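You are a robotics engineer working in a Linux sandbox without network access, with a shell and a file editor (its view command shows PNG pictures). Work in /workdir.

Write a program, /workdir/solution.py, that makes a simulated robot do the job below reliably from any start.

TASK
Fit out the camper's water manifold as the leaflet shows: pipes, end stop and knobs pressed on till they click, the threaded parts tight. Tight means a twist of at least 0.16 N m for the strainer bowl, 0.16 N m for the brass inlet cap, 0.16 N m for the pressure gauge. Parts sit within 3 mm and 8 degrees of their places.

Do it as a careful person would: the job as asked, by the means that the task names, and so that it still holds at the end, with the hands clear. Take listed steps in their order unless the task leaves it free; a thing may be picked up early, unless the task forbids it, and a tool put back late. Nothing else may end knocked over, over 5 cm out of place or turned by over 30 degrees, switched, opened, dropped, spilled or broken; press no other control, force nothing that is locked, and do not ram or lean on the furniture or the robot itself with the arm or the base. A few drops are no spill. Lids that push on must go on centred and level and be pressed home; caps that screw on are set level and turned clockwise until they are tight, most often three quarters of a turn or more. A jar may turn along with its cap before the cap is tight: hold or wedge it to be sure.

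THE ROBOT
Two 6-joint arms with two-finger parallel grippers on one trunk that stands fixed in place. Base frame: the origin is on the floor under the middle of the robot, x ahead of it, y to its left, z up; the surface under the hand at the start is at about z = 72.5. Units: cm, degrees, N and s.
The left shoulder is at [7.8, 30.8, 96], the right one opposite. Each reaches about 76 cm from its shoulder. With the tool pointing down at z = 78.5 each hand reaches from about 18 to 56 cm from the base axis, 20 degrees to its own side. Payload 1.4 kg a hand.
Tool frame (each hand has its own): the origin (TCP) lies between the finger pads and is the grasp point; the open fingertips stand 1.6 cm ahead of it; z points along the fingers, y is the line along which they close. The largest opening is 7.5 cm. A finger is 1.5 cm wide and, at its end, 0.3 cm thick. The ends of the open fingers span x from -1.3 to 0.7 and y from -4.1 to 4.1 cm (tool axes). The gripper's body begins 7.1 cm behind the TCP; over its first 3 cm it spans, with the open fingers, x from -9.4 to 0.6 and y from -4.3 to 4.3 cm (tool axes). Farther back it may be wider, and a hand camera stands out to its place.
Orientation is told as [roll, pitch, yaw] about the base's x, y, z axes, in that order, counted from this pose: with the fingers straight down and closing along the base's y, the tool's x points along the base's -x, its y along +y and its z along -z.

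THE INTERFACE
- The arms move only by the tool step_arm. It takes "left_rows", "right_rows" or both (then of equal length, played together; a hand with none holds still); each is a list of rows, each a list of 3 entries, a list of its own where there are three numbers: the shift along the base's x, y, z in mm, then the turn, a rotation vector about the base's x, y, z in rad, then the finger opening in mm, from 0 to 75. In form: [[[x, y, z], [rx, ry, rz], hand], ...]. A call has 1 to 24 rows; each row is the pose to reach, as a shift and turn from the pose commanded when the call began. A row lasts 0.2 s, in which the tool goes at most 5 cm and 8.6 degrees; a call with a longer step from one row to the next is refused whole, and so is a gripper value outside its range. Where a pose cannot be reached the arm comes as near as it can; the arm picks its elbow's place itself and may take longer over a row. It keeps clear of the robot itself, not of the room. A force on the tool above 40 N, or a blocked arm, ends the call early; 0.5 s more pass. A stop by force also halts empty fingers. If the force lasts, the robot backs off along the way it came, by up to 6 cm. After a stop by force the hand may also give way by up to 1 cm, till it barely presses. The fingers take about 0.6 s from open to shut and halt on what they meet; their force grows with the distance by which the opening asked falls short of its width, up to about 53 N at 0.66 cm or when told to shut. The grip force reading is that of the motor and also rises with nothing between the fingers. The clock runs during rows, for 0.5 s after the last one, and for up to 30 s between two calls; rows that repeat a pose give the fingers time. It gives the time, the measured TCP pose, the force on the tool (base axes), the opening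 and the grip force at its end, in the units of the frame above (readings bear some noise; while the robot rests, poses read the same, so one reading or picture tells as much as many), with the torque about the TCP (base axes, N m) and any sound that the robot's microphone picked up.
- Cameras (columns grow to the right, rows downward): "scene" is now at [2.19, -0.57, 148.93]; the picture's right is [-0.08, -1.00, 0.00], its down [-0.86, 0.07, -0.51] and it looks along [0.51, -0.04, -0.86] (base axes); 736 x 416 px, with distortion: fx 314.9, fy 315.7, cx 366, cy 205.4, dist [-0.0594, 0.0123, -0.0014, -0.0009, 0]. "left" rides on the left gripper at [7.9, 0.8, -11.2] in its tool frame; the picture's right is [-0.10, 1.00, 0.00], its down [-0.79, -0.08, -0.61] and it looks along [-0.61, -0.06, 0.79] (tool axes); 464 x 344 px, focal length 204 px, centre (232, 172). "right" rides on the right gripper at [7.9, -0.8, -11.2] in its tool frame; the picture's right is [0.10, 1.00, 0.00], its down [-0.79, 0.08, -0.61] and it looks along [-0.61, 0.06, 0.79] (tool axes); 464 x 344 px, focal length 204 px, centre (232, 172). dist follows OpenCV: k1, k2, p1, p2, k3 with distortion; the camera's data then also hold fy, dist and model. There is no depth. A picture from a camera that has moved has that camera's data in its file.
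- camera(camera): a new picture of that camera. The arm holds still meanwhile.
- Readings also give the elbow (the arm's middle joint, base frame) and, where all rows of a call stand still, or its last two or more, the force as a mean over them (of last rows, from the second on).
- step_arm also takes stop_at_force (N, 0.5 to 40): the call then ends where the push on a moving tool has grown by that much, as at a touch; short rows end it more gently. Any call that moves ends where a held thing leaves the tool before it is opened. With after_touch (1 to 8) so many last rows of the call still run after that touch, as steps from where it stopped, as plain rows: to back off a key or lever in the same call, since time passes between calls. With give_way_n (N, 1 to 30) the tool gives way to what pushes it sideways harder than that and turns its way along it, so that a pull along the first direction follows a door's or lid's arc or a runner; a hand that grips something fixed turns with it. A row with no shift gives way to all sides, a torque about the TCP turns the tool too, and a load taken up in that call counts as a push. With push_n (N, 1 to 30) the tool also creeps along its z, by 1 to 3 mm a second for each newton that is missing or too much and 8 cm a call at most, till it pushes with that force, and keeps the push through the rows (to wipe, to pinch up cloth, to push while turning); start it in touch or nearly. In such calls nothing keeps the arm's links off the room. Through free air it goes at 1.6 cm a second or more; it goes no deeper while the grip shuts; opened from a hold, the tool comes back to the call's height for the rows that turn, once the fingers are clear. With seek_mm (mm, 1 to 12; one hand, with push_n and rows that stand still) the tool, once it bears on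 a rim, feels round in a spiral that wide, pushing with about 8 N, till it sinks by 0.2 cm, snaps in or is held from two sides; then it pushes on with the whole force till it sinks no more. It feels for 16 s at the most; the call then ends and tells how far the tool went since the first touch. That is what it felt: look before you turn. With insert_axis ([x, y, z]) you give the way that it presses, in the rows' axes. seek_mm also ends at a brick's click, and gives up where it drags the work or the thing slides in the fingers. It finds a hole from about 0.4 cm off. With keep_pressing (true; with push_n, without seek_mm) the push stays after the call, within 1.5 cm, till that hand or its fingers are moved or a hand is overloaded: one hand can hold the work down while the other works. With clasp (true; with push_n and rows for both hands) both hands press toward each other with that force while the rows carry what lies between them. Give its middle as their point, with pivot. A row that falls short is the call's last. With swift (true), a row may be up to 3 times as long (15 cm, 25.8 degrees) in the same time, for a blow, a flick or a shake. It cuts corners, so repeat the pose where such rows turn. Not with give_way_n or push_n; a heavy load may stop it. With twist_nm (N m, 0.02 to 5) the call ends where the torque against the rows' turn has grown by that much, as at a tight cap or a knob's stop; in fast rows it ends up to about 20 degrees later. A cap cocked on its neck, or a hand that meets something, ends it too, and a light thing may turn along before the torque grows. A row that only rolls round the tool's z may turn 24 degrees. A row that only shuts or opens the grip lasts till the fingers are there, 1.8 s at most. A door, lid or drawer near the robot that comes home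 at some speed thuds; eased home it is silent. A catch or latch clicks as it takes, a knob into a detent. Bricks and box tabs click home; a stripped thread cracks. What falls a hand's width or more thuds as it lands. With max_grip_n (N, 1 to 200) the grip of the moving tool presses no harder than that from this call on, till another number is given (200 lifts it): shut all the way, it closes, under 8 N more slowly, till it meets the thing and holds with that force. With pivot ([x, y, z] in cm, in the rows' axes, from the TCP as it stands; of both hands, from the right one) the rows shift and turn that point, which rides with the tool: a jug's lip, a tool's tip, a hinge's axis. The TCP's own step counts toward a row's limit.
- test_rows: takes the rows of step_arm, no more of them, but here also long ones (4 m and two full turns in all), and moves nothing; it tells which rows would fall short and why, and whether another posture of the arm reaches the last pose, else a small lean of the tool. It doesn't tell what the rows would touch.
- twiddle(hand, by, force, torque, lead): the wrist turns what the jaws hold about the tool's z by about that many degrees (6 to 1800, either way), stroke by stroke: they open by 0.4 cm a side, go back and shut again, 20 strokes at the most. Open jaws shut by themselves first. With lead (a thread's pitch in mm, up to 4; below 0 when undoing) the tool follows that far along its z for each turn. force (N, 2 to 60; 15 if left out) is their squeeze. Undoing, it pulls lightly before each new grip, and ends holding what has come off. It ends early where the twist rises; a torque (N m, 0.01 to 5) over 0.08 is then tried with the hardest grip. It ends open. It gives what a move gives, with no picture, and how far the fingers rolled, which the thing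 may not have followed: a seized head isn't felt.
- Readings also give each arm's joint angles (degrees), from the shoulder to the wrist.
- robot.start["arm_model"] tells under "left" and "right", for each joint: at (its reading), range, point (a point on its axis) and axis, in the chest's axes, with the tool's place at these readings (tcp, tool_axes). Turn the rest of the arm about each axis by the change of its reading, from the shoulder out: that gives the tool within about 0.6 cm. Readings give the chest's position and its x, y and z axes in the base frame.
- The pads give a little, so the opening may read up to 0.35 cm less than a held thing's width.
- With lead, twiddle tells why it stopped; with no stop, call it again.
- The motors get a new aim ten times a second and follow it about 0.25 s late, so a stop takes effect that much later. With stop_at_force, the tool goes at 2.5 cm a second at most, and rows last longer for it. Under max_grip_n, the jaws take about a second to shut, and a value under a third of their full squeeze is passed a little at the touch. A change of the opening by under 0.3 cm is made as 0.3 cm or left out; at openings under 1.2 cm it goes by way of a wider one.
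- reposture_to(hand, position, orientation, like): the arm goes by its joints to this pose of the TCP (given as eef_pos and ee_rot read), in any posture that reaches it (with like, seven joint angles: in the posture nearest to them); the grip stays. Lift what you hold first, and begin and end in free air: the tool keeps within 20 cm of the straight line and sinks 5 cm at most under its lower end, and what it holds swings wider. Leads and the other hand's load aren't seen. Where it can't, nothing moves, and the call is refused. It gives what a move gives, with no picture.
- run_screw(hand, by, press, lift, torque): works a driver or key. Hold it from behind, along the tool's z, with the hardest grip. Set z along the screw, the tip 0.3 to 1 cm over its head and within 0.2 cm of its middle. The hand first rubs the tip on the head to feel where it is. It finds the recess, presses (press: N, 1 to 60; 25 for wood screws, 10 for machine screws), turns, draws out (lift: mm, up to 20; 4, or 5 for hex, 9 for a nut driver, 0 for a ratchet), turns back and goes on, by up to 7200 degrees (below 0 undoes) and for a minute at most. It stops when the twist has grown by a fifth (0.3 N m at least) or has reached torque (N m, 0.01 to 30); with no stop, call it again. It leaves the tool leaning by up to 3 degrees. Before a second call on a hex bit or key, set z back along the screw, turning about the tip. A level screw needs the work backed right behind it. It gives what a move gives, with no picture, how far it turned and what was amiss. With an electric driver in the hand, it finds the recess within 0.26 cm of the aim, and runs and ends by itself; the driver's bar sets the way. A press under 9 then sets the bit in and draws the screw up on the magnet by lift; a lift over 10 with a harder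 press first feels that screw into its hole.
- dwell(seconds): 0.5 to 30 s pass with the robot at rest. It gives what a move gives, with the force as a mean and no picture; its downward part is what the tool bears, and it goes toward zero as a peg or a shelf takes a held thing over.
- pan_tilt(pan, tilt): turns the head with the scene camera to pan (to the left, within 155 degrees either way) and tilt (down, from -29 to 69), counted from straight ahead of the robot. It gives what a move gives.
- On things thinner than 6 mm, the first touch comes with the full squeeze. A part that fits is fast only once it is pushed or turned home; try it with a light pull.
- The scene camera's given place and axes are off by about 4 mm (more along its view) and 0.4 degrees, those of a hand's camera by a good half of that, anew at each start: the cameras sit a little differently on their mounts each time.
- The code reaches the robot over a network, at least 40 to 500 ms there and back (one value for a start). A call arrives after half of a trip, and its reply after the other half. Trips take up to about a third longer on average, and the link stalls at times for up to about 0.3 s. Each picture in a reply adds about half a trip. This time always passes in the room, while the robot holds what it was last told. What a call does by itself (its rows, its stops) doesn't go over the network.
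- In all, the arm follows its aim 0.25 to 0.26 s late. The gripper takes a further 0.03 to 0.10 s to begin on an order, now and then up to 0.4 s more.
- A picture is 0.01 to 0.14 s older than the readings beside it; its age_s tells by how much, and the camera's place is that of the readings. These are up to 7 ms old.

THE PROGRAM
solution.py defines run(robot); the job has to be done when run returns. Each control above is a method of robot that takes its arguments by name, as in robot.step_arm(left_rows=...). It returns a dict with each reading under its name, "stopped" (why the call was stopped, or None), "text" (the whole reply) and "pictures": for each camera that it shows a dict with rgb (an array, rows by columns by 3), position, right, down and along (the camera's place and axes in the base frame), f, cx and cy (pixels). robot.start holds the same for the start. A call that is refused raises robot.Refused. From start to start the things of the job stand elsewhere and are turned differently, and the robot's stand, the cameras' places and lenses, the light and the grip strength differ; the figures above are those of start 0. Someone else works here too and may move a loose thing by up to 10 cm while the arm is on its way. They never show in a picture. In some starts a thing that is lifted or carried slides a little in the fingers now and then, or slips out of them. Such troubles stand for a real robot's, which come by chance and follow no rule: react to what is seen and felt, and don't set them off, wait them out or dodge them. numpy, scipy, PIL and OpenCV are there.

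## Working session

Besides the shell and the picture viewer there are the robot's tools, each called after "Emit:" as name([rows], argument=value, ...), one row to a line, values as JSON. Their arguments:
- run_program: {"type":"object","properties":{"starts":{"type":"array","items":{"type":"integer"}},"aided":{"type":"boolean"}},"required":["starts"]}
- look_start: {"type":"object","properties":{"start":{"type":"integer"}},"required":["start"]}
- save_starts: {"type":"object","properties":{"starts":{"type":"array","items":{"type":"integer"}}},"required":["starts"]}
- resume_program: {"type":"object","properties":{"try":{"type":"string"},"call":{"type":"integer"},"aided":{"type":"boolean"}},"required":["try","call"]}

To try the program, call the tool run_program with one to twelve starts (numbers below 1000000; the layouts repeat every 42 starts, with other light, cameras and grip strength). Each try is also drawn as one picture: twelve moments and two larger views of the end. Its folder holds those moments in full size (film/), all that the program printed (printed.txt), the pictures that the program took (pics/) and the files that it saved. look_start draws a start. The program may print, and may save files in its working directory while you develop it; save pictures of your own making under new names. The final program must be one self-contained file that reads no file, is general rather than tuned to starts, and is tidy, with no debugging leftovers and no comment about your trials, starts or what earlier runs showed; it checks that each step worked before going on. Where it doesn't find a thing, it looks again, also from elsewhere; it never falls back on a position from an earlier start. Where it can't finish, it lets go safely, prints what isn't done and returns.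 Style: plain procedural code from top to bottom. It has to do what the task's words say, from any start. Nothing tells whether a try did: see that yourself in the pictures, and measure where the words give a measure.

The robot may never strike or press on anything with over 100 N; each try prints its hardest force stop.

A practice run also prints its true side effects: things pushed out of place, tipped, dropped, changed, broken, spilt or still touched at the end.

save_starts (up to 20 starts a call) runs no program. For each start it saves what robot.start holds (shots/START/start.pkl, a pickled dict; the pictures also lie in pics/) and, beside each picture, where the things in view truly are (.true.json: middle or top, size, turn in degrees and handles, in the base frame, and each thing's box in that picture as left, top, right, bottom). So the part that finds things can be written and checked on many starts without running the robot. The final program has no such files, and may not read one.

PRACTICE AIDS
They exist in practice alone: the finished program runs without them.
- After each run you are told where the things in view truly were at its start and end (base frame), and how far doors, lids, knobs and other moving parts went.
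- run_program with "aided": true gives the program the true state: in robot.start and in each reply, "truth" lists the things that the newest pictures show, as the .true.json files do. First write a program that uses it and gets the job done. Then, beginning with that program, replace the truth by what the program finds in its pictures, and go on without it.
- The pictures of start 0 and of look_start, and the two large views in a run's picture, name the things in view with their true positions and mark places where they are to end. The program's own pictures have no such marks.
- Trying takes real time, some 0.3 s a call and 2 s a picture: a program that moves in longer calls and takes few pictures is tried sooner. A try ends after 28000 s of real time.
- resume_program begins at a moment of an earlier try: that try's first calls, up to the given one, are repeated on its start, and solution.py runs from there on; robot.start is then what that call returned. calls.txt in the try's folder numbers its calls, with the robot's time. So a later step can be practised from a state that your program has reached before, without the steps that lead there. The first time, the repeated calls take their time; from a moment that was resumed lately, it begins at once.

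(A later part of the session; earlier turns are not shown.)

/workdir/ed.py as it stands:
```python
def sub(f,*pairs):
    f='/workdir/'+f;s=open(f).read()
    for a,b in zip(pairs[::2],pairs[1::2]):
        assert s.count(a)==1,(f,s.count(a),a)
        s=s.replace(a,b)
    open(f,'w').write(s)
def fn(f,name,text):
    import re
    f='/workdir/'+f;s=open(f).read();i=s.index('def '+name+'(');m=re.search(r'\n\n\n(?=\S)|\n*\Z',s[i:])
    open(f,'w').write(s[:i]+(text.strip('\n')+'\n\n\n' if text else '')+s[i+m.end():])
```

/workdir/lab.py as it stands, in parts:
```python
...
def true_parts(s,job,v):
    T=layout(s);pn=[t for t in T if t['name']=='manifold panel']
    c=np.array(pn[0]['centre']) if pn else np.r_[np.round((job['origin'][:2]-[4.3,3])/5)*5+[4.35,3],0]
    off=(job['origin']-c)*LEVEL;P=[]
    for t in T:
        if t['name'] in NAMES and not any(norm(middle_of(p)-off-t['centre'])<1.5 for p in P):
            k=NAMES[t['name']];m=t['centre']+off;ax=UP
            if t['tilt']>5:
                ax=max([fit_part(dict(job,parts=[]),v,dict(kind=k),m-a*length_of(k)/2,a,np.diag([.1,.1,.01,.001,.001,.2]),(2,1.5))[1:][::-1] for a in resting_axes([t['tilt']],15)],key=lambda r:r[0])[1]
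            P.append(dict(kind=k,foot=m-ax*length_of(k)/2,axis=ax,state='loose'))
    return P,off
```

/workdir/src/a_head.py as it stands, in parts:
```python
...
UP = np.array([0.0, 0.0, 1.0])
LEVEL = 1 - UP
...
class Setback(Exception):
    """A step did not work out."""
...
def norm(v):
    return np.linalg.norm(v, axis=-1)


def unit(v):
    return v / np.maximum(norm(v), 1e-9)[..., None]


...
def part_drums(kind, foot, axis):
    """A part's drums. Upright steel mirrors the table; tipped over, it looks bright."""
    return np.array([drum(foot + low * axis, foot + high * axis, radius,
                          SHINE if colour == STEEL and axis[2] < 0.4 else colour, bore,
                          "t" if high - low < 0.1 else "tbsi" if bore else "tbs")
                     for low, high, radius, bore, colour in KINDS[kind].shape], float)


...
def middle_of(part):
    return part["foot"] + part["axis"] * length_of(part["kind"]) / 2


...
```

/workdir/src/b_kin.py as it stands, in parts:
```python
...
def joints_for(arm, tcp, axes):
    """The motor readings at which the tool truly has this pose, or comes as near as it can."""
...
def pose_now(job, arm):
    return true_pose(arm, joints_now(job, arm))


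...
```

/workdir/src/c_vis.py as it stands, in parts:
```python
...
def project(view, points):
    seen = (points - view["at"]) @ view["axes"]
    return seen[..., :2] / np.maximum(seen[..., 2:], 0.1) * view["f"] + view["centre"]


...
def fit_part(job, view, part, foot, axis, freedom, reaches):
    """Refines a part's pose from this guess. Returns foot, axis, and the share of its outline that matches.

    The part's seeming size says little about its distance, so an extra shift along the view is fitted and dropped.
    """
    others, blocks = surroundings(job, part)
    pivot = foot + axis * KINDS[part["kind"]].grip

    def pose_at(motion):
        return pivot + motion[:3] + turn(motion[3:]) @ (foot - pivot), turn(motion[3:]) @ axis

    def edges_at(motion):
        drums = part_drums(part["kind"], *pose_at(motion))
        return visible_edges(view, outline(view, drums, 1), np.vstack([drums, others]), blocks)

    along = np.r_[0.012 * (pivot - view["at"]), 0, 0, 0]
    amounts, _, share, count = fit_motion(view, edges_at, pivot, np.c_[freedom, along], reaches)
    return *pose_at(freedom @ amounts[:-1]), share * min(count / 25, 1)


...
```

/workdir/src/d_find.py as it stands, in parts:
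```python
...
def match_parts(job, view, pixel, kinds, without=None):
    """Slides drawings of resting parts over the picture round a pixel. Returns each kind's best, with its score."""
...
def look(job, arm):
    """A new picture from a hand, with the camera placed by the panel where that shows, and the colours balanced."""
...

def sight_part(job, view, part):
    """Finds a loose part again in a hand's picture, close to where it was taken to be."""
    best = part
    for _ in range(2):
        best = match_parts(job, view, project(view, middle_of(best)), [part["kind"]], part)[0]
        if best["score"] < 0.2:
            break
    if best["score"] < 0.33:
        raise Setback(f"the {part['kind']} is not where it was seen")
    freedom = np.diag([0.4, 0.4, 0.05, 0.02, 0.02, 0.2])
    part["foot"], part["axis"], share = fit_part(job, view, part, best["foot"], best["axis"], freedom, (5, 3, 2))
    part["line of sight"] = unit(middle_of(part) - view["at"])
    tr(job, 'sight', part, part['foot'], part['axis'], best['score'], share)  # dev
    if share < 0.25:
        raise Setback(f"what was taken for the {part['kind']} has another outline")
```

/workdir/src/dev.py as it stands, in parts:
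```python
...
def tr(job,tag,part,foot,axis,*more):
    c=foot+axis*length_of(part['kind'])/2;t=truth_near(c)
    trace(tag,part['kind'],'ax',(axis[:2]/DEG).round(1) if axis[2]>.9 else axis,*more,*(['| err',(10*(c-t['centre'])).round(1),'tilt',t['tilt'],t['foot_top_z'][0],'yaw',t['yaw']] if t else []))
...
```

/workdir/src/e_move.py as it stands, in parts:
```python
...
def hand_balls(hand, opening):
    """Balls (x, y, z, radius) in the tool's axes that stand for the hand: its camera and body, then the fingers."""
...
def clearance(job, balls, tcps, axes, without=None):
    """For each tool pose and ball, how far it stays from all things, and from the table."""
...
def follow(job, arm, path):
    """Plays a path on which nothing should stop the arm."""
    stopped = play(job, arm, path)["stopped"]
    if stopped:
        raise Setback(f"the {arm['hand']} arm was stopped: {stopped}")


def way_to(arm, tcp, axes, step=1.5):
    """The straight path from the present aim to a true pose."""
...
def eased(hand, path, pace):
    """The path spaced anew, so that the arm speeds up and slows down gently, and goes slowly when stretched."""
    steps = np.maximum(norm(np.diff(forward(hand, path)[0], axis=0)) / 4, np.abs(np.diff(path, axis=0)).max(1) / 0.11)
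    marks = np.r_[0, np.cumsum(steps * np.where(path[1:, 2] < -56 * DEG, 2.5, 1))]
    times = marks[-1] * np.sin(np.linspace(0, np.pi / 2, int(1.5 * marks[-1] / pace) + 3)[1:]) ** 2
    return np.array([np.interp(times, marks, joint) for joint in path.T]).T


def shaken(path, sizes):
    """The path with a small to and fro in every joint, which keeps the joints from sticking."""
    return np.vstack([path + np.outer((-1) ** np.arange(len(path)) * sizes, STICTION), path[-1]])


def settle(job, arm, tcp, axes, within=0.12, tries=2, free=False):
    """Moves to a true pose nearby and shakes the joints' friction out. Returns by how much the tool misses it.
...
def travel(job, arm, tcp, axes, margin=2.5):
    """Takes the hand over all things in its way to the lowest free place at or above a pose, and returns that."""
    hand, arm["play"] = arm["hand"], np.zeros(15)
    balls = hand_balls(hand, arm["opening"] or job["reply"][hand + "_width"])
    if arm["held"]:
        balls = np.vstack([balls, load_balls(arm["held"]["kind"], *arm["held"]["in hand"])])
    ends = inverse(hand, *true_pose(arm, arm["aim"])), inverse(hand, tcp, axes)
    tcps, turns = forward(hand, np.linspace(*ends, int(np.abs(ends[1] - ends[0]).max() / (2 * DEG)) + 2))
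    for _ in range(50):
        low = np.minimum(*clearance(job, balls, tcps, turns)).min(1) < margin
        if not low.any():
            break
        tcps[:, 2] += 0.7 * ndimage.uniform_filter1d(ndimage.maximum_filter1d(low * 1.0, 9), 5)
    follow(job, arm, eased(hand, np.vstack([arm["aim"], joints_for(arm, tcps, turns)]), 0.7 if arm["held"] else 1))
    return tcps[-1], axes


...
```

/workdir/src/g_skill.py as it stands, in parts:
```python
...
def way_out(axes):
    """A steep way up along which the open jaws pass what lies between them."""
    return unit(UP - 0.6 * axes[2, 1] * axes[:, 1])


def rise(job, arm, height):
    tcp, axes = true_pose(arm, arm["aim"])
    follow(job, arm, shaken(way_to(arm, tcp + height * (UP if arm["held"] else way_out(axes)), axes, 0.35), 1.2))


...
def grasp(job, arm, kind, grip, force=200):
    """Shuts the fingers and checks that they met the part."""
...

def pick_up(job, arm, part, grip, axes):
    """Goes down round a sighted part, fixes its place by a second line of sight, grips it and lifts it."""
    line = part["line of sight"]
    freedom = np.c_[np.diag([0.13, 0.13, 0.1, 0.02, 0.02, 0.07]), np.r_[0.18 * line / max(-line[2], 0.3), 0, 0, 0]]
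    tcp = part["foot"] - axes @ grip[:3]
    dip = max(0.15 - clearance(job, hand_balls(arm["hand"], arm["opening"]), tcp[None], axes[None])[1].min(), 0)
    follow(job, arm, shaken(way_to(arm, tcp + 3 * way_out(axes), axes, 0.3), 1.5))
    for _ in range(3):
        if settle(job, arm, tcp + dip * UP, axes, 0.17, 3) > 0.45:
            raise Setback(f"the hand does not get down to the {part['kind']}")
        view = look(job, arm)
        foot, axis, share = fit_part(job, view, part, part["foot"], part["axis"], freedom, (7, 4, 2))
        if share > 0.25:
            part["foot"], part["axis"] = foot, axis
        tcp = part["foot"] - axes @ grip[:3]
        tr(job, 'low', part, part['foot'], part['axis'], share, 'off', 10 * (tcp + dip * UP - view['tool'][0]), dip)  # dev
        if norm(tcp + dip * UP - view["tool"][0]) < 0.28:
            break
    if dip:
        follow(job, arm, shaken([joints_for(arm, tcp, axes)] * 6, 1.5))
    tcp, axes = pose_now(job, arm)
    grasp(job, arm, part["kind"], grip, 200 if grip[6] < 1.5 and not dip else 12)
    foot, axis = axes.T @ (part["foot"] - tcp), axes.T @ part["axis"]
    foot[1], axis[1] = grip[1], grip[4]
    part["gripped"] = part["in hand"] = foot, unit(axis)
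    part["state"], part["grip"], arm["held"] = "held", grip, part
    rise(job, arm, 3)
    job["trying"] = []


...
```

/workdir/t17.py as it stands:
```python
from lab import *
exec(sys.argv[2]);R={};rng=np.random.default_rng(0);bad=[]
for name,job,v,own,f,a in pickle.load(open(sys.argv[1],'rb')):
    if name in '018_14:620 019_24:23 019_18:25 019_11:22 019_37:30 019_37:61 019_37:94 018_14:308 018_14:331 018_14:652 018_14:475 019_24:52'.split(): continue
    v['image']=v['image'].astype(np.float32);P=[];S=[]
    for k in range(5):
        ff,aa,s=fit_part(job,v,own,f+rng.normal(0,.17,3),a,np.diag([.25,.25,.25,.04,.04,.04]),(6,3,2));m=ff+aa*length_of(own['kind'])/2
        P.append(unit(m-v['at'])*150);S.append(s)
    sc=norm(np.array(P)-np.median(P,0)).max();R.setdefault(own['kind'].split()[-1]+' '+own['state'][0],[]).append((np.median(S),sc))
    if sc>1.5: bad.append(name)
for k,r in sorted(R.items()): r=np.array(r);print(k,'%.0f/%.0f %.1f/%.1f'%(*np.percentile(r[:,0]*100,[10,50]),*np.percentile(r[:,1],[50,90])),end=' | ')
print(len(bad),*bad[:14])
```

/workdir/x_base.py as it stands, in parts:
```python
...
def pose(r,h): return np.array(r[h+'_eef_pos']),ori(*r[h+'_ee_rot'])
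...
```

View /workdir/tmp/a.png

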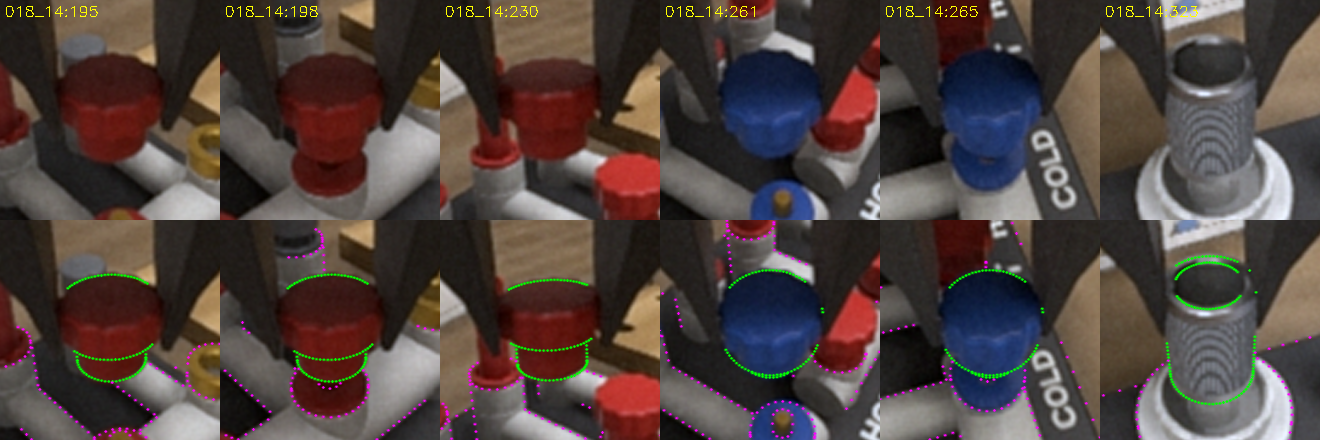

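```bash
cd /workdir && export OMP_NUM_THREADS=1 && python - <<'E'
from ed import *
G='src/g_skill.py';M='src/e_move.py';P='src/f_plan.py';D='src/d_find.py'
sub('src/c_vis.py','''        drums = part_drums(part["kind"], *pose_at(motion))
''','''        drums = part_drums(part["kind"], *pose_at(motion))
        if part["state"] == "held" and part["kind"].endswith("knob"):  # in the hand's shade it is of one tone
            drums[:, 8:11] = drums[:, 8:11].mean(0)
''','0.012 * (pivot','0.02 * (pivot')
sub('lab.py','dict(kind=k),m-a','dict(kind=k,state="loose"),m-a')
sub(M,'''    for _ in range(50):
        low = np.minimum(*clearance(job, balls, tcps, turns)).min(1) < margin
''','''    at_ends = np.minimum(*clearance(job, balls, tcps[[0, -1]], turns[[0, -1]])).min(1)
    margins = np.clip(at_ends - 0.1 + 0.3 * norm(tcps[:, None] - tcps[[0, -1]]), 0.8, margin).min(1)
    for _ in range(50):
        low = np.minimum(*clearance(job, balls, tcps, turns)).min(1) < margins
''','''    follow(job, arm, eased(hand, np.vstack([arm["aim"], joints_for(arm, tcps, turns)]), 0.7 if arm["held"] else 1))
    return tcps[-1], axes
''','''    down = np.linspace(tcps[-1], tcp, 20)
    free = np.minimum(*clearance(job, balls, down, np.tile(axes, (20, 1, 1)))).min(1) > margins[-1] - 0.1
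    down = down[:max(np.cumprod(free).sum(), 1)]
    path = [arm["aim"], way_to(arm, tcps[0], turns[0]), joints_for(arm, tcps, turns), joints_for(arm, down, axes)]
    follow(job, arm, eased(hand, np.vstack(path), 0.7 if arm["held"] else 1))
    return down[-1], axes
''')
fn(D,'sight_part','''
def sight_part(job, view, part):
    """Finds a loose part again in a hand's picture, close to where it was taken to be.

    Its distance follows from the table's height and, in a flat view, from its seeming size.
    """
    best = part
    for _ in range(2):
        best = match_parts(job, view, project(view, middle_of(best)), [part["kind"]], part)[0]
        if best["score"] < 0.2:
            break
    if best["score"] < 0.33:
        raise Setback(f"the {part['kind']} is not where it was seen")
    line = unit(middle_of(best) - view["at"])
    depth = np.r_[line / max(-line[2], 0.3) * (0.1 if view["anchored"] else 0.2), 0, 0, 0]
    freedom = np.c_[np.diag([0.2, 0.2, 0.05, 0.02, 0.02, 0.2]), depth]
    foot, axis, share = fit_part(job, view, part, best["foot"], best["axis"], freedom, (6, 5, 3, 2))
    tr(job, 'sight', part, foot, axis, best['score'], share, view['anchored'])  # dev
    if share < 0.25:
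        raise Setback(f"what was taken for the {part['kind']} has another outline")
    part.update(foot=LEVEL * foot + UP * best["foot"], axis=axis, seen=(foot, depth))
''')
fn(G,'pick_up','''
def pick_up(job, arm, part, grip, axes):
    """Goes down round a sighted part, fixes its place by a second line of sight, grips it and lifts it."""
    balls, offset, (foot, depth) = hand_balls(arm["hand"], arm["opening"]), -axes @ grip[:3], part["seen"]
    dip = UP * max(0.15 - clearance(job, balls, part["foot"] + offset[None], axes[None])[1].min(), 0)
    freedom = np.c_[np.diag([0.13, 0.13, 0.1, 0.02, 0.02, 0.07]), depth]
    follow(job, arm, shaken(way_to(arm, foot + offset + 3 * way_out(axes), axes, 0.4), 1.5))
    for _ in range(2):
        settle(job, arm, foot + offset + dip + 0.15 * UP, axes, 0.3)
        view = look(job, arm)
        *pose, share = fit_part(job, view, part, foot, part["axis"], freedom, (7, 4, 2))
        shift = norm(pose[0] - foot) * (share > 0.38)
        tr(job, 'low', part, *pose, share, 'by', 10 * (pose[0] - foot), dip[2])  # dev
        foot, part["axis"] = pose if shift else (foot, part["axis"])
        if shift < 0.6:
            break
    if settle(job, arm, foot + offset + dip, axes, 0.15, 3) > 0.4:
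        raise Setback(f"the hand does not get down to the {part['kind']}")
    if dip.any():
        follow(job, arm, shaken([joints_for(arm, foot + offset, axes)] * 6, 1.5))
    tcp, axes = pose_now(job, arm)
    grasp(job, arm, part["kind"], grip, 200 if grip[6] < 1.5 and not dip.any() else 12)
    foot, axis = axes.T @ (foot - tcp), axes.T @ part["axis"]
    foot[1], axis[1] = grip[1], grip[4]
    part["gripped"] = part["in hand"] = foot, unit(axis)
    part["state"], part["grip"], arm["held"] = "held", grip, part
    rise(job, arm, 3)
    job["trying"] = []
''')
sub(G,'''        foot, axis, share = fit_part(job, view, other''' if 0 else '''    job["trying"] = []
''','''    job["trying"] = []
''')
E
python t17.py tmp/D.pkl pass; sh bx.sh; python -c "import solution"
```

```text
bowl h 66/82 0.2/0.3 | bowl l 85/88 0.1/0.2 | bowl s 78/78 0.1/0.1 | cap h 73/75 0.0/0.0 | cap l 15/77 0.1/2.7 | cap s 47/47 0.1/0.1 | gauge h 58/61 0.2/0.3 | gauge l 45/46 0.1/0.2 | gauge s 72/72 0.1/0.1 | knob h 54/89 0.1/2.8 | knob l 80/94 0.0/0.1 | pipe h 84/94 0.2/0.2 | pipe l 89/93 0.2/0.6 | screen h 73/73 0.1/0.1 | screen l 59/60 0.0/0.1 | stop h 79/94 0.1/0.3 | stop l 45/65 0.2/0.5 | 4 018_14:158 018_14:261 019_24:47 019_27:22
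```

Emit:
run_program(starts=[1,4,27,37,3,8], aided=true)

```text
start 1: the program crashed; ended at 1054 s after 369 calls; force stops 0; side effects: none; picture: runs/020_start1/film.png
truly, at the start (base frame, cm): blue pipe middle [44.6, -21.1, 76.3], turned -123.0 degrees; blue valve knob middle [40.0, 27.8, 73.6], turned 172.0 degrees; blue pipe middle [49.1, -24.0, 76.3], turned -123.0 degrees; blue valve knob middle [34.5, 31.9, 73.6], turned -108.0 degrees; red pipe middle [41.0, -26.6, 76.3], turned -123.0 degrees; red pipe middle [45.5, -29.5, 76.3], turned -123.0 degrees; red valve knob middle [50.9, 38.0, 73.6], turned -120.0 degrees; end stop middle [66.8, -9.7, 73.5], turned -130.0 degrees; strainer bowl middle [38.3, 18.7, 74.7], turned -133.0 degrees; brass inlet cap middle [61.7, -21.2, 73.2], turned -159.0 degrees; pressure gauge middle [41.6, -7.1, 74.2], turned -78.0 degrees; pump head middle [42.5, -60.0, 75.0], turned -90.0 degrees; parts board middle [47.3, -26.8, 73.5], turned -123.0 degrees; manifold panel middle [54.4, 3.0, 75.4], turned -90.0 degrees; furred valve plate middle [54.5, -61.0, 73.1], turned -90.0 degrees
truly, at the end (base frame, cm): strainer screen middle [57.6, 14.5, 78.5], turned 119.0 degrees; blue pipe middle [58.0, 8.2, 79.4], turned -94.0 degrees; blue valve knob middle [50.2, 3.6, 78.4], turned 127.0 degrees; blue pipe middle [58.0, 3.5, 79.4], turned -94.0 degrees; blue valve knob middle [50.2, 8.3, 78.4], turned -168.0 degrees; red pipe middle [57.9, -5.9, 79.4], turned -102.0 degrees; red valve knob middle [50.1, -1.1, 78.4], turned -98.0 degrees; red pipe middle [57.9, -1.2, 79.4], turned -96.0 degrees; red valve knob middle [50.1, -5.8, 78.4], turned -171.0 degrees; end stop middle [57.8, -10.8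, 78.0], turned -100.0 degrees; strainer bowl middle [57.7, 14.5, 79.5], turned -141.0 degrees; brass inlet cap middle [61.7, -21.2, 73.2], turned -159.0 degrees; pressure gauge middle [41.6, -7.1, 74.2], turned -78.0 degrees; manifold panel middle [54.0, 2.7, 75.4], turned -91.0 degrees; leaflet middle [84.7, 7.6, 85.8], turned -86.0 degrees; pump head middle [42.5, -60.0, 75.0], turned -90.0 degrees
Traceback (most recent call last):
  File "solution.py", line 1654, in run
    fit_out(job, seat)
    ~~~~~~~^^^^^^^^^^^
  File "solution.py", line 1634, in fit_out
    screw_tight(job, part_on(job, seat))
    ~~~~~~~~~~~^^^^^^^^^^^^^^^^^^^^^^^^^
  File "solution.py", line 1553, in screw_tight
    arm, grip, stroke = plan_strokes(job, part, seat)
                        ~~~~~~~~~~~~^^^^^^^^^^^^^^^^^
  File "solution.py", line 1167, in plan_strokes
    worst = ndimage.maximum_filter1d(np.minimum(costs, 1e6), count, axis=1) + grips[:, 6:]
            ~~~~~~~~~~~~~~~~~~~~~~~~~~~~~~~~~~~~~~~~~~~~~~~~~~~~~~~~~~~~~~~~^~~~~~~~~~~~~~
ValueError: operands could not be broadcast together with shapes (116,90) (116,2)

start 4: the program crashed; ended at 1099 s after 371 calls; force stops 0; side effects: none; picture: runs/020_start4/film.png
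truly, at the start (base frame, cm): strainer screen middle [37.7, 22.9, 74.3], turned -116.0 degrees; blue pipe middle [41.3, -23.1, 76.3], turned -96.0 degrees; blue valve knob middle [54.4, 27.5, 73.6], turned -70.0 degrees; blue pipe middle [46.7, -23.7, 76.3], turned -96.0 degrees; blue valve knob middle [55.9, 42.0, 73.6], turned 85.0 degrees; red pipe middle [40.6, -29.7, 76.3], turned -96.0 degrees; red valve knob middle [42.9, 9.2, 73.6], turned -10.0 degrees; red pipe middle [46.0, -30.3, 76.3], turned -96.0 degrees; red valve knob middle [43.2, 40.9, 73.6], turned -62.0 degrees; end stop middle [68.7, -3.6, 73.5], turned 67.0 degrees; strainer bowl middle [36.6, 13.3, 74.7], turned -88.0 degrees; brass inlet cap middle [33.3, 6.6, 73.2], turned -160.0 degrees; pressure gauge middle [39.3, 0.4, 74.2], turned -152.0 degrees; parts board middle [46.3, -27.0, 73.5], turned -96.0 degrees; manifold panel middle [54.4, 3.0, 75.4], turned -90.0 degrees
truly, at the end (base frame, cm): strainer screen middle [57.5, 15.1, 78.5], turned -131.0 degrees; blue pipe middle [57.9, 8.8, 79.4], turned -60.0 degrees; blue valve knob middle [50.1, 4.1, 78.4], turned -118.0 degrees; blue pipe middle [57.9, 4.1, 79.4], turned -71.0 degrees; blue valve knob middle [50.1, 8.8, 78.4], turned 68.0 degrees; red pipe middle [57.9, -5.3, 79.4], turned -74.0 degrees; red valve knob middle [50.1, -5.3, 78.4], turned -23.0 degrees; red pipe middle [57.9, -0.6, 79.4], turned -76.0 degrees; red valve knob middle [50.1, -0.6, 78.4], turned -126.0 degrees; end stop middle [57.9, -10.2, 78.0], turned 162.0 degrees; strainer bowl middle [57.5, 15.1, 79.5], turned -89.0 degrees; brass inlet cap middle [33.3, 6.6, 73.2], turned -160.0 degrees; pressure gauge middle [39.3, 0.4, 74.2], turned -152.0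 degrees; manifold panel middle [54.0, 3.3, 75.4], turned -90.0 degrees; leaflet middle [87.4, -2.6, 85.8], turned -92.0 degrees; pump head middle [42.5, -60.0, 75.0], turned -90.0 degrees
Traceback (most recent call last):
  File "solution.py", line 1654, in run
    fit_out(job, seat)
    ~~~~~~~^^^^^^^^^^^
  File "solution.py", line 1634, in fit_out
    screw_tight(job, part_on(job, seat))
    ~~~~~~~~~~~^^^^^^^^^^^^^^^^^^^^^^^^^
  File "solution.py", line 1553, in screw_tight
    arm, grip, stroke = plan_strokes(job, part, seat)
                        ~~~~~~~~~~~~^^^^^^^^^^^^^^^^^
  File "solution.py", line 1167, in plan_strokes
    worst = ndimage.maximum_filter1d(np.minimum(costs, 1e6), count, axis=1) + grips[:, 6:]
            ~~~~~~~~~~~~~~~~~~~~~~~~~~~~~~~~~~~~~~~~~~~~~~~~~~~~~~~~~~~~~~~~^~~~~~~~~~~~~~
ValueError: operands could not be broadcast together with shapes (116,90) (116,2)

start 27: the program crashed; ended at 1071 s after 382 calls; force stops 0; side effects: none; picture: runs/020_start27/film.png
truly, at the start (base frame, cm): strainer screen middle [34.8, 32.7, 74.3], turned -129.0 degrees; blue pipe middle [34.4, -29.6, 76.3], turned -77.0 degrees; blue valve knob middle [44.0, 20.6, 73.6], turned 99.0 degrees; blue pipe middle [39.7, -28.3, 76.3], turned -77.0 degrees; blue valve knob middle [32.0, 26.1, 73.6], turned 149.0 degrees; red pipe middle [36.0, -36.0, 76.3], turned -77.0 degrees; red valve knob middle [62.8, 14.6, 73.6], turned 151.0 degrees; red pipe middle [41.2, -34.7, 76.3], turned -77.0 degrees; red valve knob middle [46.8, 29.9, 73.6], turned -146.0 degrees; end stop middle [47.9, -23.5, 73.6], turned 159.0 degrees; strainer bowl middle [35.7, 18.5, 74.7], turned -152.0 degrees; brass inlet cap middle [32.1, -11.9, 73.2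], turned -27.0 degrees; pressure gauge middle [56.2, -39.4, 74.2], turned 123.0 degrees; parts board middle [40.5, -31.5, 73.5], turned -77.0 degrees; manifold panel middle [49.3, -2.0, 75.4], turned -90.0 degrees; pump head middle [37.5, -65.0, 75.0], turned -90.0 degrees
truly, at the end (base frame, cm): strainer screen middle [53.0, 9.9, 78.5], turned -158.0 degrees; blue pipe middle [53.4, -1.2, 79.4], turned -45.0 degrees; blue valve knob middle [45.6, -1.1, 78.4], turned 63.0 degrees; blue pipe middle [53.4, 3.5, 79.4], turned -41.0 degrees; blue valve knob middle [45.6, 3.6, 78.4], turned 108.0 degrees; red pipe middle [53.3, -10.6, 79.4], turned -41.0 degrees; red valve knob middle [45.5, -5.8, 78.4], turned 124.0 degrees; red pipe middle [53.3, -5.9, 79.4], turned -36.0 degrees; red valve knob middle [45.5, -10.5, 78.4], turned 165.0 degrees; end stop middle [53.3, -15.5, 78.0], turned -116.0 degrees; strainer bowl middle [53.0, 9.8, 79.5], turned -169.0 degrees; brass inlet cap middle [32.1, -11.9, 73.2], turned -27.0 degrees; pressure gauge middle [56.2, -39.4, 74.2], turned 123.0 degrees; manifold panel middle [49.4, -1.9, 75.4], turned -90.0 degrees; leaflet middle [77.4, -12.8, 85.8], turned -105.0 degrees; pump head middle [37.5, -65.0, 75.0], turned -90.0 degrees
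Traceback (most recent call last):
  File "solution.py", line 1654, in run
    fit_out(job, seat)
    ~~~~~~~^^^^^^^^^^^
  File "solution.py", line 1634, in fit_out
    screw_tight(job, part_on(job, seat))
    ~~~~~~~~~~~^^^^^^^^^^^^^^^^^^^^^^^^^
  File "solution.py", line 1553, in screw_tight
    arm, grip, stroke = plan_strokes(job, part, seat)
                        ~~~~~~~~~~~~^^^^^^^^^^^^^^^^^
  File "solution.py", line 1167, in plan_strokes
    worst = ndimage.maximum_filter1d(np.minimum(costs, 1e6), count, axis=1) + grips[:, 6:]
            ~~~~~~~~~~~~~~~~~~~~~~~~~~~~~~~~~~~~~~~~~~~~~~~~~~~~~~~~~~~~~~~~^~~~~~~~~~~~~~
ValueError: operands could not be broadcast together with shapes (116,90) (116,2)

start 37: the program crashed; ended at 998 s after 363 calls; force stops 0; side effects: none; picture: runs/020_start37/film.png
truly, at the start (base frame, cm): strainer screen middle [54.5, 33.2, 74.3], turned -33.0 degrees; blue pipe middle [40.3, -33.8, 76.3], turned -76.0 degrees; blue valve knob middle [56.4, 15.6, 73.6], turned -95.0 degrees; blue pipe middle [45.6, -32.5, 76.3], turned -76.0 degrees; blue valve knob middle [36.5, 15.3, 73.6], turned -56.0 degrees; red pipe middle [41.9, -40.2, 76.3], turned -76.0 degrees; red valve knob middle [43.9, 16.6, 73.6], turned 32.0 degrees; red pipe middle [47.1, -38.9, 76.3], turned -76.0 degrees; red valve knob middle [51.6, 25.5, 73.6], turned -66.0 degrees; strainer bowl middle [37.5, 5.8, 74.7], turned 133.0 degrees; brass inlet cap middle [34.2, -3.9, 73.2], turned 77.0 degrees; pressure gauge middle [35.9, -42.9, 74.6], turned 115.0 degrees; parts board middle [46.4, -35.7, 73.5], turned -76.0 degrees; manifold panel middle [54.3, -7.0, 75.4], turned -90.0 degrees
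truly, at the end (base frame, cm): strainer screen middle [57.7, 4.8, 78.5], turned -62.0 degrees; blue pipe middle [58.2, -6.1, 79.4], turned -45.0 degrees; blue valve knob middle [50.4, -1.5, 78.4], turned -131.0 degrees; blue pipe middle [58.2, -1.4, 79.4], turned -36.0 degrees; blue valve knob middle [50.4, -6.2, 78.4], turned -65.0 degrees; red pipe middle [58.2, -15.5, 79.4], turned -47.0 degrees; red valve knob middle [50.4, -15.6, 78.4], turned 0.0 degrees; red pipe middle [58.2, -10.8, 79.4], turned -44.0 degrees; red valve knob middle [50.4, -10.9, 78.4], turned -105.0 degrees; end stop middle [58.3, -20.4, 78.0], turned -68.0 degrees; strainer bowl middle [57.7, 4.9, 79.5], turned 135.0 degrees; brass inlet cap middle [34.2, -3.9, 73.2], turned 77.0 degrees; pressure gauge middle [35.9, -42.9, 74.6], turned 115.0 degrees; manifold panel middle [54.2, -6.9, 75.4], turned -90.0 degrees; leaflet middle [77.0, -13.6, 85.8], turned -98.0 degrees; pump head middle [42.5, -70.0, 75.0], turned -90.0 degrees
Traceback (most recent call last):
  File "solution.py", line 1654, in run
    fit_out(job, seat)
    ~~~~~~~^^^^^^^^^^^
  File "solution.py", line 1634, in fit_out
    screw_tight(job, part_on(job, seat))
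    ~~~~~~~~~~~^^^^^^^^^^^^^^^^^^^^^^^^^
  File "solution.py", line 1553, in screw_tight
    arm, grip, stroke = plan_strokes(job, part, seat)
                        ~~~~~~~~~~~~^^^^^^^^^^^^^^^^^
  File "solution.py", line 1167, in plan_strokes
    worst = ndimage.maximum_filter1d(np.minimum(costs, 1e6), count, axis=1) + grips[:, 6:]
            ~~~~~~~~~~~~~~~~~~~~~~~~~~~~~~~~~~~~~~~~~~~~~~~~~~~~~~~~~~~~~~~~^~~~~~~~~~~~~~
ValueError: operands could not be broadcast together with shapes (116,90) (116,2)

start 3: the program crashed; ended at 1129 s after 386 calls; force stops 0; side effects: none; picture: runs/020_start3/film.png
truly, at the start (base frame, cm): strainer screen middle [64.1, 24.2, 74.3], turned -42.0 degrees; blue pipe middle [40.8, -23.7, 76.3], turned -75.0 degrees; blue valve knob middle [36.4, 25.6, 73.6], turned -80.0 degrees; blue pipe middle [46.0, -22.2, 76.3], turned -75.0 degrees; blue valve knob middle [30.9, 30.1, 73.6], turned -90.0 degrees; red pipe middle [42.5, -30.0, 76.3], turned -75.0 degrees; red valve knob middle [57.6, 29.4, 73.6], turned -117.0 degrees; red pipe middle [47.8, -28.6, 76.3], turned -75.0 degrees; red valve knob middle [47.2, 30.4, 73.6], turned -80.0 degrees; end stop middle [61.3, 9.3, 73.5], turned -92.0 degrees; strainer bowl middle [34.9, 16.9, 74.7], turned 144.0 degrees; brass inlet cap middle [35.0, 0.6, 73.2], turned 101.0 degrees; pressure gauge middle [36.7, -28.3, 74.1], turned 28.0 degrees; manifold panel middle [49.4, 3.0, 75.4], turned -90.0 degrees; parts board middle [46.9, -25.4, 73.5], turned -75.0 degrees
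truly, at the end (base frame, cm): strainer screen middle [53.0, 14.7, 78.5], turned -54.0 degrees; blue pipe middle [53.4, 8.4, 79.4], turned -51.0 degrees; blue valve knob middle [45.6, 3.8, 78.4], turned -128.0 degrees; blue pipe middle [53.4, 3.7, 79.4], turned -52.0 degrees; blue valve knob middle [45.6, 8.5, 78.4], turned -148.0 degrees; red pipe middle [53.3, -5.7, 79.4], turned -47.0 degrees; red valve knob middle [45.5, -0.9, 78.4], turned -170.0 degrees; red pipe middle [53.3, -1.0, 79.4], turned -43.0 degrees; red valve knob middle [45.5, -5.6, 78.4], turned -123.0 degrees; end stop middle [53.3, -10.6, 78.0], turned 150.0 degrees; strainer bowl middle [53.0, 14.7, 79.5], turned 154.0 degrees; brass inlet cap middle [35.0, 0.6, 73.2], turned 101.0 degrees; pressure gauge middle [36.7, -28.3, 74.1], turned 28.0 degrees; manifold panel middle [49.4, 2.9, 75.4], turned -90.0 degrees; leaflet middle [78.9, -0.9, 85.8], turned -90.0 degrees; pump head middle [37.5, -60.0, 75.0], turned -90.0 degrees
Traceback (most recent call last):
  File "solution.py", line 1654, in run
    fit_out(job, seat)
    ~~~~~~~^^^^^^^^^^^
  File "solution.py", line 1634, in fit_out
    screw_tight(job, part_on(job, seat))
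    ~~~~~~~~~~~^^^^^^^^^^^^^^^^^^^^^^^^^
  File "solution.py", line 1553, in screw_tight
    arm, grip, stroke = plan_strokes(job, part, seat)
                        ~~~~~~~~~~~~^^^^^^^^^^^^^^^^^
  File "solution.py", line 1167, in plan_strokes
    worst = ndimage.maximum_filter1d(np.minimum(costs, 1e6), count, axis=1) + grips[:, 6:]
            ~~~~~~~~~~~~~~~~~~~~~~~~~~~~~~~~~~~~~~~~~~~~~~~~~~~~~~~~~~~~~~~~^~~~~~~~~~~~~~
ValueError: operands could not be broadcast together with shapes (116,90) (116,2)

start 8: the program crashed; ended at 1283 s after 474 calls; force stops 0; side effects: none; picture: runs/020_start8/film.png
truly, at the start (base frame, cm): strainer screen middle [67.4, 2.9, 74.3], turned -111.0 degrees; blue pipe middle [40.3, -27.0, 76.3], turned -93.0 degrees; blue pipe middle [45.7, -27.3, 76.3], turned -93.0 degrees; blue valve knob middle [57.8, 31.0, 73.6], turned 28.0 degrees; red pipe middle [40.0, -33.6, 76.3], turned -93.0 degrees; red valve knob middle [37.2, 21.7, 73.6], turned -125.0 degrees; red pipe middle [45.3, -33.9, 76.3], turned -93.0 degrees; red valve knob middle [46.9, 33.0, 73.6], turned -43.0 degrees; end stop middle [66.2, -16.5, 73.5], turned -156.0 degrees; strainer bowl middle [39.1, 33.7, 74.7], turned -70.0 degrees; brass inlet cap middle [40.5, 7.2, 73.2], turned -57.0 degrees; pressure gauge middle [69.1, -32.3, 74.2], turned 73.0 degrees; manifold panel middle [54.3, -2.0, 75.4], turned -90.0 degrees; pump head middle [42.5, -65.0, 75.0], turned -90.0 degrees; parts board middle [45.5, -30.6, 73.5], turned -93.0 degrees
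truly, at the end (base frame, cm): strainer screen middle [57.9, 9.8, 78.5], turned -91.0 degrees; blue pipe middle [58.2, 3.5, 79.4], turned -68.0 degrees; blue valve knob middle [50.4, 3.5, 78.4], turned 89.0 degrees; blue pipe middle [58.2, -1.2, 79.4], turned -70.0 degrees; blue valve knob middle [50.4, -1.2, 78.4], turned -26.0 degrees; red pipe middle [58.1, -10.6, 79.4], turned -62.0 degrees; red valve knob middle [50.3, -5.9, 78.4], turned -161.0 degrees; red pipe middle [58.1, -5.9, 79.4], turned -56.0 degrees; red valve knob middle [50.3, -10.6, 78.4], turned -106.0 degrees; end stop middle [58.0, -15.5, 78.0], turned -166.0 degrees; strainer bowl middle [57.9, 9.8, 79.5], turned -111.0 degrees; brass inlet cap middle [40.5, 7.2, 73.2], turned -57.0 degrees; pressure gauge middle [69.1, -32.3, 74.2], turned 73.0 degrees; manifold panel middle [54.2, -2.0, 75.4], turned -91.0 degrees; leaflet middle [85.7, -0.6, 85.8], turned -94.0 degrees; pump head middle [42.5, -65.0, 75.0], turned -90.0 degrees
Looking things over again, since the screen would not go onto its seat.
Traceback (most recent call last):
  File "solution.py", line 1654, in run
    fit_out(job, seat)
    ~~~~~~~^^^^^^^^^^^
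  File "solution.py", line 1634, in fit_out
    screw_tight(job, part_on(job, seat))
    ~~~~~~~~~~~^^^^^^^^^^^^^^^^^^^^^^^^^
  File "solution.py", line 1553, in screw_tight
    arm, grip, stroke = plan_strokes(job, part, seat)
                        ~~~~~~~~~~~~^^^^^^^^^^^^^^^^^
  File "solution.py", line 1167, in plan_strokes
    worst = ndimage.maximum_filter1d(np.minimum(costs, 1e6), count, axis=1) + grips[:, 6:]
            ~~~~~~~~~~~~~~~~~~~~~~~~~~~~~~~~~~~~~~~~~~~~~~~~~~~~~~~~~~~~~~~~^~~~~~~~~~~~~~
ValueError: operands could not be broadcast together with shapes (116,90) (116,2)
```

```bash
cd /workdir && wc -l src/*.py && cat src/f_plan.py
```

```text
  231 src/a_head.py
  106 src/b_kin.py
  299 src/c_vis.py
  236 src/d_find.py
   22 src/dev.py
  141 src/e_move.py
  143 src/f_plan.py
  408 src/g_skill.py
   84 src/h_run.py
 1670 total
# ---------------------------------------------------------------- choosing grips

def grips_of(kind):
    """Ways to hold a part, as rows of its foot and axis in the tool's axes, a cost and the width between the jaws.

    Those across the axis suit the seat. Those askew or from end to end only serve to move the part on the table.
    """
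    rows, length, diameter = [], length_of(kind), 2 * radius_of(kind)
    for skew, step in ((0, 4), (-0.25, 12), (0.25, 12), (-0.5, 12), (0.5, 12)):
        for lean in DEG * np.arange(0, 360, step):
            axis = turn([0, lean, 0]) @ turn([skew, 0, 0]) @ -UP
            rows += [[*(pad - KINDS[kind].grip * axis), *axis, cost + 7 * abs(skew), diameter + abs(skew)]
                     for pad, cost in zip(PADS, np.array([0, 0.25, 0.9, 2.3]) * (1 + 2 * axis[0] ** 2))]
    for axis in unit(np.array([[x, y, z] for x in (-0.3, 0, 0.3) for y in (-1, 1) for z in (-0.3, 0, 0.3)])):
        width = extent(kind, axis[1]) + extent(kind, -axis[1])
        rows += [[*(pad - length / 2 * axis), *axis, cost + 20 * (1 - abs(axis[1])), width]
                 for pad, cost in zip(PADS, (2, 2.3, 2.9)) if width < 5.8]
    return np.array(rows)


def opening_for(grips):
    return np.minimum(np.round(2 * grips[..., 7] + 3.2) / 2, 7.5)


def frame_on(axis, side):
    """Axes whose z is the given one, and whose y is as near to side as can be."""
    across = unit(np.cross(side + np.array([1e-5, 1e-4, 0]), axis))
    return np.stack([across, np.cross(axis, across), axis], -1)


def stances(job, arm, part, foot, axis, grips, step=4, slant=0.62):
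    """The tool poses that hold a part at foot and axis, for each grip and each turn about that axis, with costs.

    The cost is infinite where the arm can't get there, the open hand meets something or the jaws slant too much.
    """
    spins = frame_on(axis, np.cross(UP, axis)) @ turn(np.outer(DEG * np.arange(0, 360, step), UP))
    axes = spins @ frame_on(grips[:, 3:6], np.eye(3)[1]).mT[:, None]
    tcps = foot - (axes @ grips[:, None, :3, None])[..., 0]
    costs, openings = np.full(tcps.shape[:2], np.inf), opening_for(grips)
    which = (np.abs(axes[..., 2, 1]) < slant) & (axes[..., 2, 2] < -0.3)
    if which.any():
        q, lifted = [joints_for(arm, tcps[which] + height * UP, axes[which]) for height in (0, 3)]
        room = np.minimum(q - JOINT_LOW, JOINT_HIGH - q).min(1) / DEG
        spare = np.minimum(reach_to_spare(q), reach_to_spare(lifted))
        costs[which] = np.where((room > 6) & (spare > 0.45), np.maximum(2 - room / 10, 0) ** 2, np.inf)
        costs[which] += 0.7 * np.maximum(3 - spare, 0) ** 2 + q[:, 4:] ** 2 @ [0.6, 0.25] + 0.1 * norm(q - arm["aim"])
    costs += 12 * axes[..., 2, 1] ** 2 + 2.5 * (axes[..., 2, 0] + 0.1) ** 2
    for tcp, failed in job["failed"]:
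        costs += 6 * np.exp(-(norm(tcps - tcp) / 4) ** 2 - 4 * ((axes - failed) ** 2).sum((-2, -1)))
    for opening in np.unique(openings):
        which = np.isfinite(costs) & (openings == opening)[:, None]
        if which.any():
            balls = hand_balls(arm["hand"], opening)
            gaps, heights = clearance(job, balls, tcps[which], axes[which], part)
            sight = np.c_[np.linspace(PADS[0], arm["lens"], 6)[1:5], np.zeros(4)]
            hidden = np.clip(1.2 - clearance(job, sight, tcps[which], axes[which], part)[0].min(1), 0, 1.5)
            shut = heights + (np.abs(axes[..., 2, 1]) * (opening - grips[:, 7:]) / 2)[which][:, None]
            gap = np.minimum(gaps, np.where(balls[:, 3] < 1, 2 * shut, heights)).min(1)
            costs[which] += np.where(gap > 0.08, 5 * np.maximum(1.1 - gap, 0) ** 2, np.inf) + 2 * hidden ** 2
    return costs, tcps, axes


def seat_stances(job, arm, part, seat, grips):
    """The stances at a seat: an upright tool presses best, and a thread needs room for a first turn."""
    kind = KINDS[part["kind"]]
    costs, tcps, axes = stances(job, arm, part, seat_place(job, seat, kind.home), UP, grips)
    costs[np.abs(grips[:, 4]) > 0.2] = np.inf
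    if kind.joint == "thread":
        costs = np.maximum(costs, np.roll(costs, 5, axis=1))
    return costs + (14 if kind.joint == "click" else 6) * (1 + axes[..., 2, 2]), tcps, axes


def best_stance(costs, tcps, axes):
    best = np.unravel_index(costs.argmin(), costs.shape)
    return costs[best], tcps[best], axes[best]


def resting_places(job, part):
    """Poses on free spots of the table in which a part can be set down: foot, axis and a cost."""
    places = MAP[::2, ::2].reshape(-1, 3)
    free = clearance(job, np.array([[0, 0, 1.0, 4.0]]), places, np.tile(np.eye(3), (len(places), 1, 1)), part)[0][:, 0]
    free = np.minimum(free + 4, ndimage.distance_transform_edt(np.pad(job["table"], 1))[1:-1:2, 1:-1:2].ravel() / 2 - 2)
    worth = np.minimum(free, 7) - 0.04 * norm(places - [42, 0, TABLE]) - 9 * (places[:, 0] > job["origin"][0] + 3)
    kind, found = part["kind"], []
    tilts = [tilt for tilt in KINDS[kind].tilts if tilt < 180 and (tilt or not kind.endswith("pipe"))]
    for _ in range(8):
        best = np.where(free > radius_of(kind) + 2, worth, -99).argmax()
        if worth[best] > -5:
            worth[norm(places - places[best]) < 8] = -99
            for axis in resting_axes(tilts, 30):
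                tippy = KINDS[kind].shape[0][2] < 0.8 if axis[2] > 0.9 else abs(axis[2]) < 0.1
                found.append((resting_foot(kind, places[best], axis), axis, 0.5 * max(7 - free[best], 0) + 3 * tippy))
    return found


def plan(job, parts, seat, aside=False):
    """Chooses a part, an arm and a grip, and where to set the part down if that grip won't take it to the seat."""
    arms, grips = list(job["arms"].values()), grips_of(seat[0])
    at_seat = np.array([seat_stances(job, arm, parts[0], seat, grips)[0].min(1) for arm in arms])
    poses = [(part, part["foot"], part["axis"]) for part in parts]
    poses += [(part, foot + axis * length_of(seat[0]), -axis) for part, foot, axis in poses
              if len(KINDS[seat[0]].shape) == 1 and axis[2] < 0.5]
    at_rest = grips[:, 6] + [[stances(job, arm, *pose, grips)[0].min(1) for arm in arms] for pose in poses]
    choice = np.minimum(at_rest + at_seat, at_rest + at_seat.min() + REGRIP + 2).min((1, 2)).argmin()
    part, part["foot"], part["axis"] = poses[choice]
    at_rest, onward, places = at_rest[choice], (at_seat + (np.inf if aside else 0))[None], [None]
    if np.isfinite(at_rest.min()) and (at_rest + onward).min() > at_rest.min() + at_seat.min() + REGRIP + 1:
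        places += resting_places(job, part)
        there = np.array([[stances(job, arm, part, foot, axis, grips, 15, 0.17)[0].min(1) + cost / 2 for arm in arms]
                          for foot, axis, cost in places[1:]]).reshape(-1, *at_seat.shape)
        by_table = there + np.inf
        for _ in range(4):
            in_hand = np.minimum(at_seat, by_table.min(0, initial=np.inf)) + grips[:, 6]
            by_table = there + REGRIP + (there + in_hand).min((1, 2), keepdims=True)
        onward = np.concatenate([onward, by_table])
    total = at_rest + onward
    if np.isinf(total.min()):
        raise Setback(f"no grip takes the {seat[0]} from where it lies to its seat")
    place, hand, grip = np.unravel_index(total.argmin(), total.shape)
    trace('PLAN', seat, arms[hand]['hand'], 'phi', round(np.arctan2(-grips[grip, 3], -grips[grip, 5]) / DEG), 'y', grips[grip, 4], 'pad', grips[grip, 6], 'pick', at_rest[hand, grip], 'total', total.min(), 'from', part['foot'][:2], 'to', places[place] and places[place][:2])  # dev
    return part, arms[hand], grips[grip], places[place]


def plan_strokes(job, part, seat):
    """The arm and grip that can turn a seated part farthest in one stroke, and that stroke's tool axes."""
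    grips = grips_of(part["kind"])
    grips, best = grips[(grips[:, 5] < -0.55) & (np.abs(grips[:, 4]) < 0.1)], (0, None, None, None)
    for arm in job["arms"].values():
        costs, _, axes = stances(job, arm, part, seat_place(job, seat, KINDS[part["kind"]].home), UP, grips)
        costs, axes = np.roll(costs, 45, axis=1), np.roll(axes, 45, axis=1)
        for count in range(5, 41, 2):
            worst = ndimage.maximum_filter1d(np.minimum(costs, 1e6), count, axis=1) + grips[:, 6:]
            worth = count * np.exp(-0.13 * worst - 1.5 * (1 + grips[:, 5:6]) - 0.2 * arm["parked"])
            grip, middle = np.unravel_index(worth.argmax(), worth.shape)
            if worth.max() > best[0]:
                stroke = axes[grip].take(middle + count // 2 - np.arange(count), axis=0, mode="wrap")
                best = worth.max(), arm, grips[grip], stroke
    if not best[0]:
        raise Setback(f"there is no room to turn the {part['kind']}")
    trace('STROKES', best[1]['hand'], 'phi', round(np.arctan2(-best[2][3], -best[2][5]) / DEG), 'pad', best[2][6], 'arc', 4 * len(best[3]) - 4, best[0])  # dev
    return best[1:]
```

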